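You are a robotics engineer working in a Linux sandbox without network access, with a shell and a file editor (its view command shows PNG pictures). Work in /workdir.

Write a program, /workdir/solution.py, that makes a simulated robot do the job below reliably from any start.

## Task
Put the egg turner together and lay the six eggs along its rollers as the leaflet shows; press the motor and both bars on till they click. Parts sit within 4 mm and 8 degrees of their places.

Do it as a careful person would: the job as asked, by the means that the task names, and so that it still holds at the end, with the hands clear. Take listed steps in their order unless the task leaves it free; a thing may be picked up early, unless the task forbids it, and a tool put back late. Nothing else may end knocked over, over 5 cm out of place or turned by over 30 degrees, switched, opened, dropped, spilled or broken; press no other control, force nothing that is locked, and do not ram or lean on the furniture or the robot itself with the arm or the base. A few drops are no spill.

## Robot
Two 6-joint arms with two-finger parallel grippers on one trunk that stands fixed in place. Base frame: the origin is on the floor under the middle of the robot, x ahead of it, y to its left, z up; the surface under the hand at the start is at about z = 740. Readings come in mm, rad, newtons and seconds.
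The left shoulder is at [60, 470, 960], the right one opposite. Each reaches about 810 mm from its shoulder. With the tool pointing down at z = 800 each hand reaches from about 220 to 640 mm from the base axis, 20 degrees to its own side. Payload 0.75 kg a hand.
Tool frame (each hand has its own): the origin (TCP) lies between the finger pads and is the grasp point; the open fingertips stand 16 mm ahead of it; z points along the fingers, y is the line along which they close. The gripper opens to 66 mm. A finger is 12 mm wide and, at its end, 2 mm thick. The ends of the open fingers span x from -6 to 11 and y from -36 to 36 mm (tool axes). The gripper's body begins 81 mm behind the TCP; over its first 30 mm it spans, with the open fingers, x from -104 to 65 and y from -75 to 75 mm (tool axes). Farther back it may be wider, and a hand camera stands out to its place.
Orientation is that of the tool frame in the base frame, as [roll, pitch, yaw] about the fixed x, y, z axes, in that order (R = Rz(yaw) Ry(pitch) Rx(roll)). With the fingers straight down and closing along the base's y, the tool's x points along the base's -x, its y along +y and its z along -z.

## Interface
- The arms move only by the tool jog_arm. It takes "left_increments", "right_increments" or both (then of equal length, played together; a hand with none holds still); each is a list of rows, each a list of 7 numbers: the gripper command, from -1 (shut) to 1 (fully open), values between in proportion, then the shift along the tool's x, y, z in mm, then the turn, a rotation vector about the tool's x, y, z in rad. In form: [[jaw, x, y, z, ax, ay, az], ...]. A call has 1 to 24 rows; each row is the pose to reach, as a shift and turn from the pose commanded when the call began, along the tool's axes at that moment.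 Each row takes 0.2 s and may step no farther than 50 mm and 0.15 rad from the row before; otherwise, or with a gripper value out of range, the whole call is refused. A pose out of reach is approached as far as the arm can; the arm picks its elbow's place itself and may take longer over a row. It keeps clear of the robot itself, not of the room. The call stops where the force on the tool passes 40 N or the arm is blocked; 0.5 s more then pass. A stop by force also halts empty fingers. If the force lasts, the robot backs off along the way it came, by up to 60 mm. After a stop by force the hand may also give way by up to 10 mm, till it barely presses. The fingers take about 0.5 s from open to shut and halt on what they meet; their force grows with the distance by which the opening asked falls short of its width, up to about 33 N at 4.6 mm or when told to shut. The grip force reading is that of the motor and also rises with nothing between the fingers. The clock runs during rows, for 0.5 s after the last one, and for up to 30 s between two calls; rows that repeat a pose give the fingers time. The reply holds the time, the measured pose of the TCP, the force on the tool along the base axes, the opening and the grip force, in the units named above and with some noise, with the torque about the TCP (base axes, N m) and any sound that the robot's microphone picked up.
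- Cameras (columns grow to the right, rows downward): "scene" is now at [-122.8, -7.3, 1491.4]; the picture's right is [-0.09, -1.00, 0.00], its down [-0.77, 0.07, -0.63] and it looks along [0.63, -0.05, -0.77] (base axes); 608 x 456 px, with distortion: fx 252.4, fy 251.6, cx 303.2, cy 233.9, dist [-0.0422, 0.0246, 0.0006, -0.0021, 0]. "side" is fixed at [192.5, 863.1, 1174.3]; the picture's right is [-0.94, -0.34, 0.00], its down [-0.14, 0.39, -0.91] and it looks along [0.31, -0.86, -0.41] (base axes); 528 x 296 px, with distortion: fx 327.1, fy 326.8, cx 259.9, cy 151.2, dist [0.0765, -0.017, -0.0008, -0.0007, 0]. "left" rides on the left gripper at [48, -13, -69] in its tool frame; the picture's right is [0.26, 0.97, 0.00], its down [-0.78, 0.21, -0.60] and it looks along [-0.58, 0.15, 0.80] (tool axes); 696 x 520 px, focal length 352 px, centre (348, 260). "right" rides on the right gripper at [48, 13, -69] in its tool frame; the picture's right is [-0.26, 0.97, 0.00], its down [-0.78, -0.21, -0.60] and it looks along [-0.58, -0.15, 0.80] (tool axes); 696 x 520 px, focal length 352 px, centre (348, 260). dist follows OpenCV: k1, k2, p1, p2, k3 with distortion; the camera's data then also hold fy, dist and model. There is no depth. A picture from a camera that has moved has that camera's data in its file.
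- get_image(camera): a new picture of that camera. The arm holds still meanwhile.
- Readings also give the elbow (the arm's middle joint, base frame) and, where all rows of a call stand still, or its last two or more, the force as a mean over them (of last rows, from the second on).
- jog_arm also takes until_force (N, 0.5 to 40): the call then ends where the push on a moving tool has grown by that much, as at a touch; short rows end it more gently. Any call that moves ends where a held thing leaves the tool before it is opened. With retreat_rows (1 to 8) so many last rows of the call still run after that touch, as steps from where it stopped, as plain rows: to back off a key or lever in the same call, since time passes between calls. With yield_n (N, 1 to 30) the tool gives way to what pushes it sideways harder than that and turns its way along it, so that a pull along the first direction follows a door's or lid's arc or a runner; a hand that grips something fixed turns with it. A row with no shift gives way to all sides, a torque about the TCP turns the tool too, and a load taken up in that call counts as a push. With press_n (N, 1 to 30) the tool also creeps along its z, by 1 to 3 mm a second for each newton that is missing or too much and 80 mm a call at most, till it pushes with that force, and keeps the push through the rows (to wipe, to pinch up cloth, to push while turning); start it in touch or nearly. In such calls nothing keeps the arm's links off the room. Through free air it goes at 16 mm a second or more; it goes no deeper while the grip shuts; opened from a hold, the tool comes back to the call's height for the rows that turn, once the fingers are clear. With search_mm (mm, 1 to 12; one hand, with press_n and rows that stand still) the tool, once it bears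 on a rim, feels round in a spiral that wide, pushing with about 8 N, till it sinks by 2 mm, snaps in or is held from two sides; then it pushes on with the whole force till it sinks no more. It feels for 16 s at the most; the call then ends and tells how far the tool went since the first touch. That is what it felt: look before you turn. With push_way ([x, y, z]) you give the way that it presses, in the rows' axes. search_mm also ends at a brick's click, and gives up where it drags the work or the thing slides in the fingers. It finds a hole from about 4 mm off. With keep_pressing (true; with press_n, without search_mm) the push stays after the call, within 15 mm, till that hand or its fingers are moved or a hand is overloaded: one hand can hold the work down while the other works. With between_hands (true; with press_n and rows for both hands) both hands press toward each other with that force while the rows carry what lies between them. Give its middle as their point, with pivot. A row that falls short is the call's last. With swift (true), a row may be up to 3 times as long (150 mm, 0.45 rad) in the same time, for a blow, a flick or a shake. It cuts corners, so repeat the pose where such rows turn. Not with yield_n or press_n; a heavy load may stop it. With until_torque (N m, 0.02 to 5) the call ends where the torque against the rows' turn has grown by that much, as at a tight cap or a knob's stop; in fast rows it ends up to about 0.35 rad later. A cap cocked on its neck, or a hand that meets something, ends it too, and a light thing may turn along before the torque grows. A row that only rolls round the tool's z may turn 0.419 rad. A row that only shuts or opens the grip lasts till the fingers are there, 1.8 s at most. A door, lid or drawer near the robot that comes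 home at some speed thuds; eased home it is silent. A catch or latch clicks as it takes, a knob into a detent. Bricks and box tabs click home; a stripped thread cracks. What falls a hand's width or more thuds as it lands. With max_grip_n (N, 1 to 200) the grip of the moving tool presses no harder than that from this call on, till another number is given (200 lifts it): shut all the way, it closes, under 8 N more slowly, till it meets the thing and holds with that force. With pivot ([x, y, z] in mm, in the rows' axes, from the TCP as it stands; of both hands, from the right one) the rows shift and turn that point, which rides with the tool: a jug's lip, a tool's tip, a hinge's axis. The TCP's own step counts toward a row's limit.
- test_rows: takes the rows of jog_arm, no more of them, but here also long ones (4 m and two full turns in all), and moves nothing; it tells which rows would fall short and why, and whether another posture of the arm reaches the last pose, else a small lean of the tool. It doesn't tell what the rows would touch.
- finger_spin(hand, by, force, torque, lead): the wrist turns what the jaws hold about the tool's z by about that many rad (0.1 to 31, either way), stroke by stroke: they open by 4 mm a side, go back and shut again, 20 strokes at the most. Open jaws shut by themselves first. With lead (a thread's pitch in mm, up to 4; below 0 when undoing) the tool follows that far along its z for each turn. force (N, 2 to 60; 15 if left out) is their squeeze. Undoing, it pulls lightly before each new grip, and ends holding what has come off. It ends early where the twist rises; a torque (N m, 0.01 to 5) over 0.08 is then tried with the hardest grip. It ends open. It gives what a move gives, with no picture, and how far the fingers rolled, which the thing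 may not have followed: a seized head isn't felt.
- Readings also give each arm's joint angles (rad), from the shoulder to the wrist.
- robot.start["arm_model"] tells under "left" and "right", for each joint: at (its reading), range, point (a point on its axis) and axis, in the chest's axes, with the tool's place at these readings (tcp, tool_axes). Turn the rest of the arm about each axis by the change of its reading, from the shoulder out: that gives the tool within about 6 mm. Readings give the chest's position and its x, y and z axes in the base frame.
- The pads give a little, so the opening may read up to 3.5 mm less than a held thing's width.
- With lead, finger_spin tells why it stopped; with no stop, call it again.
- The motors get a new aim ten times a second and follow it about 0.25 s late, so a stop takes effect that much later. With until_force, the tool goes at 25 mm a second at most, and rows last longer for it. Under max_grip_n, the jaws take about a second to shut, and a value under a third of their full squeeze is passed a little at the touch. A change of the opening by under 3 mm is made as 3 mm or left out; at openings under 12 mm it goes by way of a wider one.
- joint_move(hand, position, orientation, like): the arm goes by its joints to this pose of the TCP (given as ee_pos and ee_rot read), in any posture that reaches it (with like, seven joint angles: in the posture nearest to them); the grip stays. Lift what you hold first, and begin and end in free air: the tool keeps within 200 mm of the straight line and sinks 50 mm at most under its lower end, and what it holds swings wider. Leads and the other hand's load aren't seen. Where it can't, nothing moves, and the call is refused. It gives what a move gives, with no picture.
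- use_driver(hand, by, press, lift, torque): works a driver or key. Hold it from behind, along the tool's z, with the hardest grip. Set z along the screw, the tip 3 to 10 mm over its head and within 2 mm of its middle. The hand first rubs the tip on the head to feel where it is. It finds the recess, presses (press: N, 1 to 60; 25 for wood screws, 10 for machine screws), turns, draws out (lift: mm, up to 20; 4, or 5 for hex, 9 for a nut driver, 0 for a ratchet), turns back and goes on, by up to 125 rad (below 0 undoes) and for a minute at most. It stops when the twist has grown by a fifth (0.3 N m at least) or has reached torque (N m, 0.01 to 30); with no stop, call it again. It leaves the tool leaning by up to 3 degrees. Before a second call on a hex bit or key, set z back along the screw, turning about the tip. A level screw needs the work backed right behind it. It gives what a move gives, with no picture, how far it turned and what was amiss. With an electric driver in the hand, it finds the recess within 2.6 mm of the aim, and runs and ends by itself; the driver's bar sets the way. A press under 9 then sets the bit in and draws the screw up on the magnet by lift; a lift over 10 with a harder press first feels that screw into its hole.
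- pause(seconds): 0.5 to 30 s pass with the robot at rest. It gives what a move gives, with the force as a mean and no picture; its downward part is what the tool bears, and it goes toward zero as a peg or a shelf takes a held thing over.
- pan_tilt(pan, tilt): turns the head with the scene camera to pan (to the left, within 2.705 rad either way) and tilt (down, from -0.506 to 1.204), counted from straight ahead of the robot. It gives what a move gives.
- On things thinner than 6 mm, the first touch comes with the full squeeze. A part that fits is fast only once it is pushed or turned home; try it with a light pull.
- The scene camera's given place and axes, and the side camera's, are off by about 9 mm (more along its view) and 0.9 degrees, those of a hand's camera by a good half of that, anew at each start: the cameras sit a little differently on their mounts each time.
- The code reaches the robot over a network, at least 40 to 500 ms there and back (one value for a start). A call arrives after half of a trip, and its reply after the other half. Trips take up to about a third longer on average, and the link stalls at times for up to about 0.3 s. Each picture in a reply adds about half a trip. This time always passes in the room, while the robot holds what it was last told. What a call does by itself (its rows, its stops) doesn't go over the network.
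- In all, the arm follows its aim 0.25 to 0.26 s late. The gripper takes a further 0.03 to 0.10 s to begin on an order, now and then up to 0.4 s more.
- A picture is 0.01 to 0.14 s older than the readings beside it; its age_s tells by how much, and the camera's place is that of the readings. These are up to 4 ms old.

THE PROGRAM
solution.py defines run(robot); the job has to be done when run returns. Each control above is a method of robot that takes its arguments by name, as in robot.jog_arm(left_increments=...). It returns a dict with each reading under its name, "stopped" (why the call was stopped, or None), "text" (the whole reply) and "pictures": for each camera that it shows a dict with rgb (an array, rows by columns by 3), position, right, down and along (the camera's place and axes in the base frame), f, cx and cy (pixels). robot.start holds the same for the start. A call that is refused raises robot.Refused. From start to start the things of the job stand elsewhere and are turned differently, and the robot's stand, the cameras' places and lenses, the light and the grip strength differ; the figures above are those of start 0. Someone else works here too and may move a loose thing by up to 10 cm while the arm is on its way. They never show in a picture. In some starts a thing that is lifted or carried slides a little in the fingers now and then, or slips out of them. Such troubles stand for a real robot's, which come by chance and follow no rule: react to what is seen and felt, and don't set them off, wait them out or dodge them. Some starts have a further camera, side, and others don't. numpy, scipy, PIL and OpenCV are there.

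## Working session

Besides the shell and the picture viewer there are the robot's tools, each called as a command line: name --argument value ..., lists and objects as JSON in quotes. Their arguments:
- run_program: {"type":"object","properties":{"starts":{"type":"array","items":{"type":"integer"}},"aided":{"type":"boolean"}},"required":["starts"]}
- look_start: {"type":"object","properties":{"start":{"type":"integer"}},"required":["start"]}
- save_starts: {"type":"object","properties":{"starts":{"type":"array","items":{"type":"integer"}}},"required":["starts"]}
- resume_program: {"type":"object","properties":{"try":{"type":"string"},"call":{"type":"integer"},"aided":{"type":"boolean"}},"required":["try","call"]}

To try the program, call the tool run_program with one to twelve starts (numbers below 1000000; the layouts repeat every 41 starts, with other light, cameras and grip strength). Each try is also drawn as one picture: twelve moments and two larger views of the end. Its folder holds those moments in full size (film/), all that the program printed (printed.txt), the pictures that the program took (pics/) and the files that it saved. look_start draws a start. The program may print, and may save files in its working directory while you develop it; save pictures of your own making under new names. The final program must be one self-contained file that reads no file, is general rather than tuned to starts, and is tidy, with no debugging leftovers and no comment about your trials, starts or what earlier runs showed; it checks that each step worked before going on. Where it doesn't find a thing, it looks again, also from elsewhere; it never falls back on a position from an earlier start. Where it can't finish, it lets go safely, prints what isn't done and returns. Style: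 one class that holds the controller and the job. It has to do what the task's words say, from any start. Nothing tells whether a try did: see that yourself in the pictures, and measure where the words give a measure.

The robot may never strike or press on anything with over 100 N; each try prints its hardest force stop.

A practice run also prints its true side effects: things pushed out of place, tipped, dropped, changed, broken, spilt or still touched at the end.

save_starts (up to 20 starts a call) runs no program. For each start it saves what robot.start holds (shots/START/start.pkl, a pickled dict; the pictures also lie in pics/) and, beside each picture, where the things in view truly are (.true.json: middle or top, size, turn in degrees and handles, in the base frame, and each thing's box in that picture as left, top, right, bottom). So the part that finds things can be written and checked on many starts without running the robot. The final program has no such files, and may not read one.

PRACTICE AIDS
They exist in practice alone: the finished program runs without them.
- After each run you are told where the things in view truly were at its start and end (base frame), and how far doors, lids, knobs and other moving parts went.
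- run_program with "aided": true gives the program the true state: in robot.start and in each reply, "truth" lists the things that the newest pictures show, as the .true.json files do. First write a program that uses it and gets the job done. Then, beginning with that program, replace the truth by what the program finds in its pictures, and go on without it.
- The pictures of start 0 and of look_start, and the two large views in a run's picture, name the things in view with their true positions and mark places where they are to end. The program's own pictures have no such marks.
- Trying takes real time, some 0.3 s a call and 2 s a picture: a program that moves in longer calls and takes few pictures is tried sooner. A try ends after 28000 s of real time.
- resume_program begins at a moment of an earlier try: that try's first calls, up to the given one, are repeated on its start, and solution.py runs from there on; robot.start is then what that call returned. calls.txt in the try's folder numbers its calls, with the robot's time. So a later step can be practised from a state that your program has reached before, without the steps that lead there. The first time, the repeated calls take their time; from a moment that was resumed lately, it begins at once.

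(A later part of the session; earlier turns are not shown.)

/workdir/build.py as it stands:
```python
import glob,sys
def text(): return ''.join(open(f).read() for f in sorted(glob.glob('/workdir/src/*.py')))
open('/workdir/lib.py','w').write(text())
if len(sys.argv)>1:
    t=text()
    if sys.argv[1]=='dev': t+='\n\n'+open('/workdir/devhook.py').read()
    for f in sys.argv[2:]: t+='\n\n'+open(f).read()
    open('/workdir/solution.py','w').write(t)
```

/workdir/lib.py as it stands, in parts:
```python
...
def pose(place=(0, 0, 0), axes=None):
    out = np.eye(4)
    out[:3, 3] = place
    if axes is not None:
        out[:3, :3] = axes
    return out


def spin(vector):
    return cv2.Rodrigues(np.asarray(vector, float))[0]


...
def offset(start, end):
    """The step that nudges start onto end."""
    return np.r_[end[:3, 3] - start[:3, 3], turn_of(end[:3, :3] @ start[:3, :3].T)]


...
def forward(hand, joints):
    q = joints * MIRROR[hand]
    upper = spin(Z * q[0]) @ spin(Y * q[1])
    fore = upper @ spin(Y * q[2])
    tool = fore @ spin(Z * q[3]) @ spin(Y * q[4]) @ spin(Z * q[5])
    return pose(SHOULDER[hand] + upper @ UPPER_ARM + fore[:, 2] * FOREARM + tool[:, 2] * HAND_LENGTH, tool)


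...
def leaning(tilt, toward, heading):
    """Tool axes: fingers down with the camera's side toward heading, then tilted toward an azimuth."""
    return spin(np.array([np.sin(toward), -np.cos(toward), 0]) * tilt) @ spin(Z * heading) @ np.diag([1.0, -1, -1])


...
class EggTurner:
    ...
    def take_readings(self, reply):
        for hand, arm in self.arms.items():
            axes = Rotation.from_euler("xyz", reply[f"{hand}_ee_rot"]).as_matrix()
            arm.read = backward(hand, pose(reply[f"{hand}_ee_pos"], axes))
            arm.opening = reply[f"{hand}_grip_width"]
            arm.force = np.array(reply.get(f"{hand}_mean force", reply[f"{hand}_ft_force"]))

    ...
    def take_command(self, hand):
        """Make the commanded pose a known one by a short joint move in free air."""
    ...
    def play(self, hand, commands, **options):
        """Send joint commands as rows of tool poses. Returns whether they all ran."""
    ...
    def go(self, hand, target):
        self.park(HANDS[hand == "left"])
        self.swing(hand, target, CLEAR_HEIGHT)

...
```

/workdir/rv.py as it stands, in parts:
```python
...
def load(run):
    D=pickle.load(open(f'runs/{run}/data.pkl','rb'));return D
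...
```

resume_program --try "016_start0" --call 363

```text
start 0: the program ran to its end; ended at 959 s after 138 calls; force stops 0; side effects: none; picture: runs/019_start0/film.png
truly, at the start (base frame, mm): egg roller middle [443.0, 347.0, 768.0], turned -90.0 degrees; egg roller middle [443.0, 299.0, 768.0], turned -90.0 degrees; egg roller middle [443.0, 251.0, 768.0], turned -90.0 degrees; egg roller middle [443.0, 203.0, 768.0], turned -90.0 degrees; idler gear middle [647.0, 330.0, 753.0], turned 36.0 degrees; idler gear middle [549.0, 427.0, 753.0], turned 37.0 degrees; idler gear middle [603.0, 415.0, 753.0], turned -67.0 degrees; dial thermometer middle [387.0, -300.0, 758.0], turned 163.0 degrees; pullet egg middle [469.0, -204.0, 768.0], turned -90.0 degrees; pullet egg middle [634.0, -286.0, 760.0], turned 170.0 degrees; pullet egg middle [527.0, -336.0, 767.0], turned 108.0 degrees; pullet egg middle [689.0, -367.0, 760.0], turned 3.0 degrees; pullet egg middle [670.0, -171.0, 759.0], turned 152.0 degrees; pullet egg middle [533.0, -462.0, 760.0], turned -1.0 degrees; turner motor middle [337.0, -447.0, 761.0], turned 148.0 degrees; wide gear bar middle [306.0, 0.0, 747.0], turned -92.0 degrees
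truly, at the end (base frame, mm): egg roller middle [449.0, 41.0, 768.0], turned -90.0 degrees; egg roller middle [446.0, 98.0, 768.0], turned -90.0 degrees; egg roller middle [448.0, -14.0, 768.0], turned -90.0 degrees; egg roller middle [448.0, -70.0, 768.0], turned -90.0 degrees; idler gear middle [523.0, -42.0, 768.0], turned 91.0 degrees; idler gear middle [524.0, 14.0, 768.0], turned 90.0 degrees; idler gear middle [525.0, 70.0, 768.0], turned -90.0 degrees; dial thermometer middle [387.0, -300.0, 758.0], turned 163.0 degrees; pullet egg middle [469.0, -204.0, 768.0], turned -90.0 degrees; pullet egg middle [634.0, -286.0, 760.0], turned 170.0 degrees; pullet egg middle [527.0, -336.0, 767.0], turned 108.0 degrees; pullet egg middle [689.0, -367.0, 760.0], turned 3.0 degrees; pullet egg middle [670.0, -171.0, 759.0], turned 152.0 degrees; pullet egg middle [533.0, -462.0, 760.0], turned -1.0 degrees; turner motor middle [547.0, -98.0, 769.0], turned -90.0 degrees; wide gear bar middle [306.0, 0.0, 747.0], turned -92.0 degrees
calls 501 views 0 t 958.6 cpu 1
```

```bash
cd /workdir && python - <<'E'
import pickle,numpy as np
from lib import *
np.set_printoptions(precision=1,suppress=True,linewidth=200)
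for run in ('018','019'):
    o=pickle.load(open(f'runs/{run}_start0/js.pkl','rb'));T=np.array([x[0] for x in o]);print(o[0][1].round(2).tolist())
    E=np.array([offset(forward('right',x[1]),forward('right',x[2])) for x in o]);a=o[0][1][0]
    E=np.c_[E[:,:3]@spin(Z*a),E[:,3:]@spin(Z*a)*1e3]
    for t in dict.fromkeys(T):
        print(t,'mean',E[T==t].mean(0),'sd',E[T==t].std(0))
        if t in('W1','W8','P'): print(E[T==t].T)
E
grep "^ *#" runs/019_start0/log.txt | awk '{$1="";$5="";print}' | grep -v "^ jog_arm r [0-9]* *\[.*\] w [0-9.]* [0-9.]* *$" | head -5 | cut -c1-250
```

```text
[0.7, 1.08, 0.41, 0.24, 1.43, 2.25]
A mean [ 0.  -1.7 -6.2 -3.1  4.9 -1.8] sd [ 1.5  1.5  9.7  2.3 16.7  3.5]
W mean [  1.3  -2.9   1.3  -3.5 -12.   -3.2] sd [0.2 0.  0.1 0.  0.  0. ]
P mean [ 0.6 -2.2 -0.2 -2.5 -7.8 -2. ] sd [0. 0. 0. 0. 0. 0.]
[[ 0.6]
 [-2.2]
 [-0.2]
 [-2.5]
 [-7.8]
 [-2. ]]
Bu mean [ -2.4   0.3 -21.7   0.8  34.2   0.6] sd [1.1 1.2 1.1 1.7 3.7 1.8]
Bd mean [  1.7  -3.5   6.2  -4.6 -16.9  -3.4] sd [0.8 0.8 1.8 1.3 4.4 1.7]
Cu mean [ -3.6   0.2 -21.9   0.1  33.2  -1.3] sd [1.3 1.2 2.1 1.6 5.5 1.7]
Cd mean [  2.1  -4.1   8.8  -7.8 -24.   -1. ] sd [0.9 1.3 2.4 2.8 5.2 0.7]
[0.62, 0.73, 1.27, 0.66, 0.67, 1.72]
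W1 mean [  0.9  -1.1   7.5  -2.  -16.5   0.4] sd [0.3 0.3 1.  0.2 2.  1.3]
[[  1.5   1.4   1.2   1.2   1.1   1.2   1.1   1.    1.1   0.9   0.9   0.8   0.8   0.6   0.5   0.5   0.4   0.4   0.5   0.4]
 [ -1.7  -1.6  -1.7  -1.6  -1.5  -1.2  -1.2  -1.1  -1.   -1.1  -1.1  -1.   -0.9  -0.8  -0.8  -0.8  -0.7  -0.7  -1.   -0.9]
 [  9.5   9.3   8.8   8.6   8.4   8.1   8.    7.8   7.6   7.6   7.4   7.3   7.1   6.9   6.8   6.7   6.5   6.4   6.3   6.2]
 [ -2.1  -2.1  -2.1  -2.1  -1.7  -1.7  -2.6  -2.6  -1.8  -1.8  -1.8  -1.8  -1.8  -2.   -2.   -2.   -2.   -2.   -2.1  -2.1]
 [-19.1 -19.1 -19.1 -19.1 -18.4 -18.4 -17.9 -17.9 -16.5 -16.5 -16.5 -16.5 -16.5 -14.6 -14.6 -14.6 -14.6 -14.6 -12.8 -12.8]
 [ -1.2  -1.2  -1.2  -1.2  -0.6  -0.6  -0.6  -0.6   0.6   0.6   0.6   0.6   0.6   1.8   1.8   1.8   1.8   1.8   3.    1. ]]
W8 mean [  0.   -0.6   4.2  -2.3 -10.1   1.8] sd [0.2 0.1 0.9 0.3 1.6 0.7]
[[  0.3   0.2   0.1   0.2   0.1  -0.    0.1  -0.   -0.   -0.2  -0.2  -0.2]
 [ -0.9  -0.8  -0.7  -0.7  -0.6  -0.6  -0.6  -0.5  -0.5  -0.6  -0.6  -0.6]
 [  5.9   5.5   5.2   4.7   4.4   4.2   4.    3.8   3.6   3.4   3.1   3. ]
 [ -2.1  -2.1  -2.6  -2.6  -1.9  -2.8  -2.8  -2.8  -2.   -2.   -2.   -2. ]
 [-12.8 -12.8 -11.6 -11.6 -10.2  -9.7  -9.7  -9.7  -8.3  -8.3  -8.3  -8.3]
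 [  1.    1.    1.6   1.6   2.8   2.8   2.8   0.8   2.    2.    2.    2. ]]
P mean [-0.3 -0.6  2.5 -2.3 -6.6  2.8] sd [0.1 0.1 0.2 0.8 0.8 0.5]
[[-0.3 -0.4 -0.4 -0.4 -0.4 -0.2]
 [-0.6 -0.6 -0.6 -0.6 -0.6 -0.5]
 [ 2.8  2.7  2.6  2.4  2.3  2.1]
 [-2.  -1.3 -1.3 -3.  -3.  -3. ]
 [-8.3 -6.9 -6.9 -5.9 -5.9 -5.9]
 [ 2.   3.2  3.2  3.2  3.2  2.2]]
Bu mean [ -5.5   1.  -20.1   4.2  33.7   1. ] sd [0.7 0.6 1.3 1.9 2.5 1.8]
Bd mean [  2.8  -2.4   8.7  -1.6 -23.8  -2.4] sd [0.8 0.5 1.2 1.9 2.6 1.9]
Cu mean [ -5.6   0.1 -20.3   4.2  34.8   0.5] sd [1.  0.8 1.2 1.2 3.6 1.7]
Cd mean [  2.1  -3.1   7.6  -1.  -21.6  -2.3] sd [0.7 0.7 0.9 1.6 2.7 1.3]
Du mean [ -5.6   0.3 -18.6   4.1  32.2   2. ] sd [1.  1.  1.4 2.5 3.5 2.3]
Dd mean [  2.7  -3.9  10.   -1.1 -25.   -2.7] sd [0.9 0.8 1.3 2.  2.3 2.3]
Eu mean [ -9.1   1.5 -32.7   2.5  61.9   3.4] sd [1.4 1.  4.6 2.  9.7 1.1]
Ed mean [ 0.1 -2.1 -3.7 -5.5  2.2 -0.6] sd [0.5 0.3 0.9 2.  2.2 1.2]
 pause r 0  [-0.6 -0.8 0.3] w 65.8 0.0
 pause r 0  [-0.8 -0.6 0.8] w 65.8 0.0
 pause r 0  [-0.8 -0.4 0.6] w 65.8 0.1
 pause r 0  [-0.8 -0.6 0.4] w 65.8 0.1
 pause r 0  [-0.8 -0.7 0.3] w 65.8 0.0
```

```bash
cd /workdir && cat > exp2.py <<'E'
def _work(self):
    hand='right'; arm=self.arms[hand]
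    self.take_command(hand)
    at=pose((526,-29,880),leaning(np.radians(20),np.pi/2,np.pi/2))
    self.go(hand,at)
    out=[]
    def rec(tag): out.append((tag,arm.command.copy(),arm.read.copy(),arm.force.copy()))
    def step(tag,d,n=1,hold=0,**k):
        self.play(hand,[arm.command+d*(k+1)/n for k in range(n)]+[arm.command+d]*hold,**k); rec(tag)
    e=np.eye(6)
    for s in (0.01,0.05,0.2,0.6,2,6):
        for k in range(12): step('T%g'%s,e[0]*s/640*(-1)**k)
    for s in (0.001,0.005,0.03):
        for k in range(10): step('R%g'%s,e[5]*s*(-1)**k)
    for k in range(10): step('M',e[0]*3/640*(-1)**k,20)
    for k in range(10):
        self.play(hand,[arm.command+e[0]*3/640,arm.command]); rec('Back')
    for k in range(10):
        step('Z0',e[0]*3/640*(-1)**k); step('Z1',0*e[0])
    for k in range(12):
        c=arm.command+e[0]*2/640*(-1)**k; at=forward(hand,c)
        self.take_readings(self.robot.joint_move(hand=hand, position=at[:3, 3].tolist(), orientation=Rotation.from_matrix(at[:3, :3]).as_euler("xyz").tolist(), like=np.insert(c, 2, 0).tolist())); arm.command=c.copy(); rec('J')
    pickle.dump(out,open('js.pkl','wb'))
EggTurner.work = _work
E
python build.py dev exp2.py
```

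```text
(no output)
```

resume_program --try "016_start0" --call 363

```text
start 0: the program ran to its end; ended at 905 s after 158 calls; force stops 0; side effects: none; picture: runs/020_start0/film.png
truly, at the start (base frame, mm): egg roller middle [443.0, 347.0, 768.0], turned -90.0 degrees; egg roller middle [443.0, 299.0, 768.0], turned -90.0 degrees; egg roller middle [443.0, 251.0, 768.0], turned -90.0 degrees; egg roller middle [443.0, 203.0, 768.0], turned -90.0 degrees; idler gear middle [647.0, 330.0, 753.0], turned 36.0 degrees; idler gear middle [549.0, 427.0, 753.0], turned 37.0 degrees; idler gear middle [603.0, 415.0, 753.0], turned -67.0 degrees; dial thermometer middle [387.0, -300.0, 758.0], turned 163.0 degrees; pullet egg middle [469.0, -204.0, 768.0], turned -90.0 degrees; pullet egg middle [634.0, -286.0, 760.0], turned 170.0 degrees; pullet egg middle [527.0, -336.0, 767.0], turned 108.0 degrees; pullet egg middle [689.0, -367.0, 760.0], turned 3.0 degrees; pullet egg middle [670.0, -171.0, 759.0], turned 152.0 degrees; pullet egg middle [533.0, -462.0, 760.0], turned -1.0 degrees; turner motor middle [337.0, -447.0, 761.0], turned 148.0 degrees; wide gear bar middle [306.0, 0.0, 747.0], turned -92.0 degrees
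truly, at the end (base frame, mm): egg roller middle [449.0, 41.0, 768.0], turned -90.0 degrees; egg roller middle [446.0, 98.0, 768.0], turned -90.0 degrees; egg roller middle [448.0, -14.0, 768.0], turned -90.0 degrees; egg roller middle [448.0, -70.0, 768.0], turned -90.0 degrees; idler gear middle [523.0, -42.0, 768.0], turned 91.0 degrees; idler gear middle [524.0, 14.0, 768.0], turned 90.0 degrees; idler gear middle [525.0, 70.0, 768.0], turned -90.0 degrees; dial thermometer middle [387.0, -300.0, 758.0], turned 163.0 degrees; pullet egg middle [469.0, -204.0, 768.0], turned -90.0 degrees; pullet egg middle [634.0, -286.0, 760.0], turned 170.0 degrees; pullet egg middle [527.0, -336.0, 767.0], turned 108.0 degrees; pullet egg middle [689.0, -367.0, 760.0], turned 3.0 degrees; pullet egg middle [670.0, -171.0, 759.0], turned 152.0 degrees; turner motor middle [547.0, -98.0, 769.0], turned -90.0 degrees; wide gear bar middle [306.0, 0.0, 747.0], turned -92.0 degrees; narrow axle bar middle [267.0, 315.0, 747.0], turned -90.0 degrees
calls 521 views 0 t 905.0 cpu 1
```

```bash
cd /workdir && python - <<'E'
import pickle,numpy as np
from lib import *
np.set_printoptions(precision=1,suppress=True,linewidth=200)
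for run in ('020',):
    o=pickle.load(open(f'runs/{run}_start0/js.pkl','rb'));T=np.array([x[0] for x in o]);print(o[0][1].round(2).tolist())
    E=np.array([offset(forward('right',x[1]),forward('right',x[2])) for x in o]);a=o[0][1][0]
    E=np.c_[E[:,:3]@spin(Z*a),E[:,3:]@spin(Z*a)*1e3];Q=np.array([x[2]-x[1] for x in o])*1e3
    for t in dict.fromkeys(T):
        print(t,'sd',E[T==t].std(0),'q2',Q[T==t,2].round().astype(int))
E
```

```text
[0.7, 1.06, 0.45, 0.24, 1.41, 2.24]
T0.01 sd [0.2 0.3 0.3 0.6 0.7 0.3] q2 [10 13 15 24 18 19 21 20 22 22 24 23]
T0.05 sd [0.1 0.2 0.2 0.5 0.6 0.6] q2 [25 26 26 24 20 17 19 19 18 18 19 20]
T0.2 sd [0.3 0.1 1.5 0.6 1.7 1.1] q2 [20 19 17 18 16 14 17 20 13 10  4  2]
T0.6 sd [0.5 0.4 2.2 0.5 3.5 1. ] q2 [12 10  5 -1  3  3  6  7  8 16 26 24]
T2 sd [0.4 1.1 1.9 0.7 2.5 2.3] q2 [13 28 23 24 26 26 28 26 22 12 10  8]
T6 sd [1.2 1.9 4.2 1.1 7.3 3.8] q2 [ -9  -6 -13 -10   4   0   5  24   9  16  25   6]
R0.001 sd [0.7 0.5 2.6 0.5 4.1 2.1] q2 [  5   3   2   1 -14   9  29   4   4   2]
R0.005 sd [0.8 0.1 3.8 0.9 5.  2.1] q2 [-25 -10   4  14  14  15  15  13   8   5]
R0.03 sd [0.4 0.1 2.3 1.1 2.4 3.6] q2 [ 13  11   8  14   8 -20   2  -5  -8   0]
M sd [0.5 1.4 1.6 0.7 3.  2.5] q2 [ 5  9  4 15  6  4 11  7  5  5]
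Back sd [1.1 0.2 3.6 0.5 5.8 1.2] q2 [-8 16 31 41 23  7 23 37 36 26]
Z0 sd [0.9 1.7 3.4 0.9 4.9 2.6] q2 [ 25  25  25   9   7  15   6 -13 -13  -6]
Z1 sd [0.8 1.5 3.3 0.7 4.7 2.2] q2 [29 26 15  8 19 13 12 -9 -7 -3]
J sd [0.2 1.  0.7 0.6 1.  1.9] q2 [ 7 10 13 19 19 17 17 17 11 10 16 14]
```

```bash
cd /workdir && cat > exp2.py <<'E'
def _work(self):
    hand='right'; arm=self.arms[hand]
    self.take_command(hand)
    at=pose((528,-29,880),leaning(np.radians(20),np.pi/2,np.pi/2))
    self.go(hand,at)
    out=[]
    def rows(tag,d,n=12):
        sh=[*range(1,n+1),*range(n-1,-1,-1)]
        r=self.robot.jog_arm(right_increments=[[1.0,*(np.array(d,float)*k).tolist()] for k in sh])
        out.append((tag,np.array(r['right_joint angles']),np.array(r['right_ee_pos'])))
    for s in (0.02,0.05,0.09,0.15,0.3,0.45,0.9,0.02):
        for k in range(8): rows('T%g'%s,[0,s,0,0,0,0])
    for s in (0.0001,0.0004,0.0009,0.002):
        for k in range(8): rows('R%g'%s,[0,0,0,0,0,s])
    for s in (0.05,0.15,0.45,2):
        for k in range(8): rows('t%g'%s,[0,s,0,0,0,0],1)
    pickle.dump(out,open('js.pkl','wb'))
EggTurner.work = _work
E
python build.py dev exp2.py
```

```text
(no output)
```

resume_program --try "016_start0" --call 363

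```text
start 0: the program ran to its end; ended at 1263 s after 132 calls; force stops 0; side effects: none; picture: runs/021_start0/film.png
truly, at the start (base frame, mm): egg roller middle [443.0, 347.0, 768.0], turned -90.0 degrees; egg roller middle [443.0, 299.0, 768.0], turned -90.0 degrees; egg roller middle [443.0, 251.0, 768.0], turned -90.0 degrees; egg roller middle [443.0, 203.0, 768.0], turned -90.0 degrees; idler gear middle [647.0, 330.0, 753.0], turned 36.0 degrees; idler gear middle [549.0, 427.0, 753.0], turned 37.0 degrees; idler gear middle [603.0, 415.0, 753.0], turned -67.0 degrees; dial thermometer middle [387.0, -300.0, 758.0], turned 163.0 degrees; pullet egg middle [469.0, -204.0, 768.0], turned -90.0 degrees; pullet egg middle [634.0, -286.0, 760.0], turned 170.0 degrees; pullet egg middle [527.0, -336.0, 767.0], turned 108.0 degrees; pullet egg middle [689.0, -367.0, 760.0], turned 3.0 degrees; pullet egg middle [670.0, -171.0, 759.0], turned 152.0 degrees; pullet egg middle [533.0, -462.0, 760.0], turned -1.0 degrees; turner motor middle [337.0, -447.0, 761.0], turned 148.0 degrees; wide gear bar middle [306.0, 0.0, 747.0], turned -92.0 degrees
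truly, at the end (base frame, mm): egg roller middle [449.0, 41.0, 768.0], turned -90.0 degrees; egg roller middle [446.0, 98.0, 768.0], turned -90.0 degrees; egg roller middle [448.0, -14.0, 768.0], turned -90.0 degrees; egg roller middle [448.0, -70.0, 768.0], turned -90.0 degrees; idler gear middle [523.0, -42.0, 768.0], turned 91.0 degrees; idler gear middle [524.0, 14.0, 768.0], turned 90.0 degrees; idler gear middle [525.0, 70.0, 768.0], turned -90.0 degrees; dial thermometer middle [387.0, -300.0, 758.0], turned 163.0 degrees; pullet egg middle [469.0, -204.0, 768.0], turned -90.0 degrees; pullet egg middle [634.0, -286.0, 760.0], turned 170.0 degrees; pullet egg middle [527.0, -336.0, 767.0], turned 108.0 degrees; pullet egg middle [689.0, -367.0, 760.0], turned 3.0 degrees; pullet egg middle [670.0, -171.0, 759.0], turned 152.0 degrees; turner motor middle [547.0, -98.0, 769.0], turned -90.0 degrees; wide gear bar middle [306.0, 0.0, 747.0], turned -92.0 degrees; narrow axle bar middle [267.0, 315.0, 747.0], turned -90.0 degrees
calls 495 views 0 t 1262.8 cpu 0
```

```bash
cd /workdir && python - <<'E'
import pickle,numpy as np
np.set_printoptions(precision=1,suppress=True,linewidth=200)
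o=pickle.load(open(f'runs/021_start0/js.pkl','rb'));T=np.array([x[0] for x in o]);Q=np.array([x[1] for x in o])*1e3
for k in range(0,len(o),8): print(T[k],'q2',Q[k:k+8,3].astype(int),'q0',Q[k:k+8,0].astype(int),'q5',Q[k:k+8,6].astype(int)-2200)
E
```

```text
T0.02 q2 [412 393 394 400 405 414 412 419] q0 [700 700 700 700 700 700 700 700] q5 [39 48 48 48 48 48 48 48]
T0.05 q2 [374 400 396 393 398 396 415 408] q0 [700 700 700 700 700 700 700 700] q5 [51 51 50 50 50 50 50 50]
T0.09 q2 [403 407 386 405 398 394 401 382] q0 [700 700 700 700 700 700 700 700] q5 [50 48 50 50 50 50 50 51]
T0.15 q2 [389 372 393 393 386 367 407 384] q0 [700 700 700 700 700 700 700 700] q5 [51 53 51 51 51 53 51 51]
T0.3 q2 [384 400 407 408 407 374 401 417] q0 [700 698 700 698 698 698 698 698] q5 [55 53 51 50 50 53 51 48]
T0.45 q2 [386 401 398 382 433 393 400 368] q0 [698 698 698 698 698 700 698 698] q5 [53 53 51 53 48 53 50 57]
T0.9 q2 [248 215 208 213 211 209 206 208] q0 [695 691 686 681 677 672 668 663] q5 [58 58 53 48 44 41 36 34]
T0.02 q2 [204 199 202 204 208 216 220 244] q0 [663 661 661 661 661 660 660 660] q5 [34 34 34 34 36 36 36 32]
R0.0001 q2 [353 342 300 274 271 290 286 267] q0 [660 660 661 661 661 661 661 661] q5 [18 20 22 22 22 18 20 22]
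R0.0004 q2 [278 260 291 248 250 251 243 236] q0 [661 661 661 661 661 661 661 661] q5 [25 24 24 31 31 31 29 29]
R0.0009 q2 [236 215 284 258 319 258 243 278] q0 [661 661 661 661 661 661 661 661] q5 [32 32 27 32 24 27 34 25]
R0.002 q2 [267 237 300 281 264 281 304 229] q0 [661 661 661 661 661 661 661 661] q5 [31 29 25 31 25 27 31 31]
t0.05 q2 [222 253 262 264 271 298 297 286] q0 [661 661 661 661 661 661 661 661] q5 [31 29 29 29 29 24 24 24]
t0.15 q2 [283 281 279 279 276 297 300 311] q0 [661 661 661 661 661 661 661 661] q5 [24 24 24 24 25 24 24 22]
t0.45 q2 [304 281 335 333 309 283 290 300] q0 [661 661 661 661 661 661 661 660] q5 [22 22 20 20 20 24 24 24]
t2 q2 [300 290 293 274 271 258 257 267] q0 [660 660 660 660 660 660 660 660] q5 [24 24 24 24 24 24 25 25]
```

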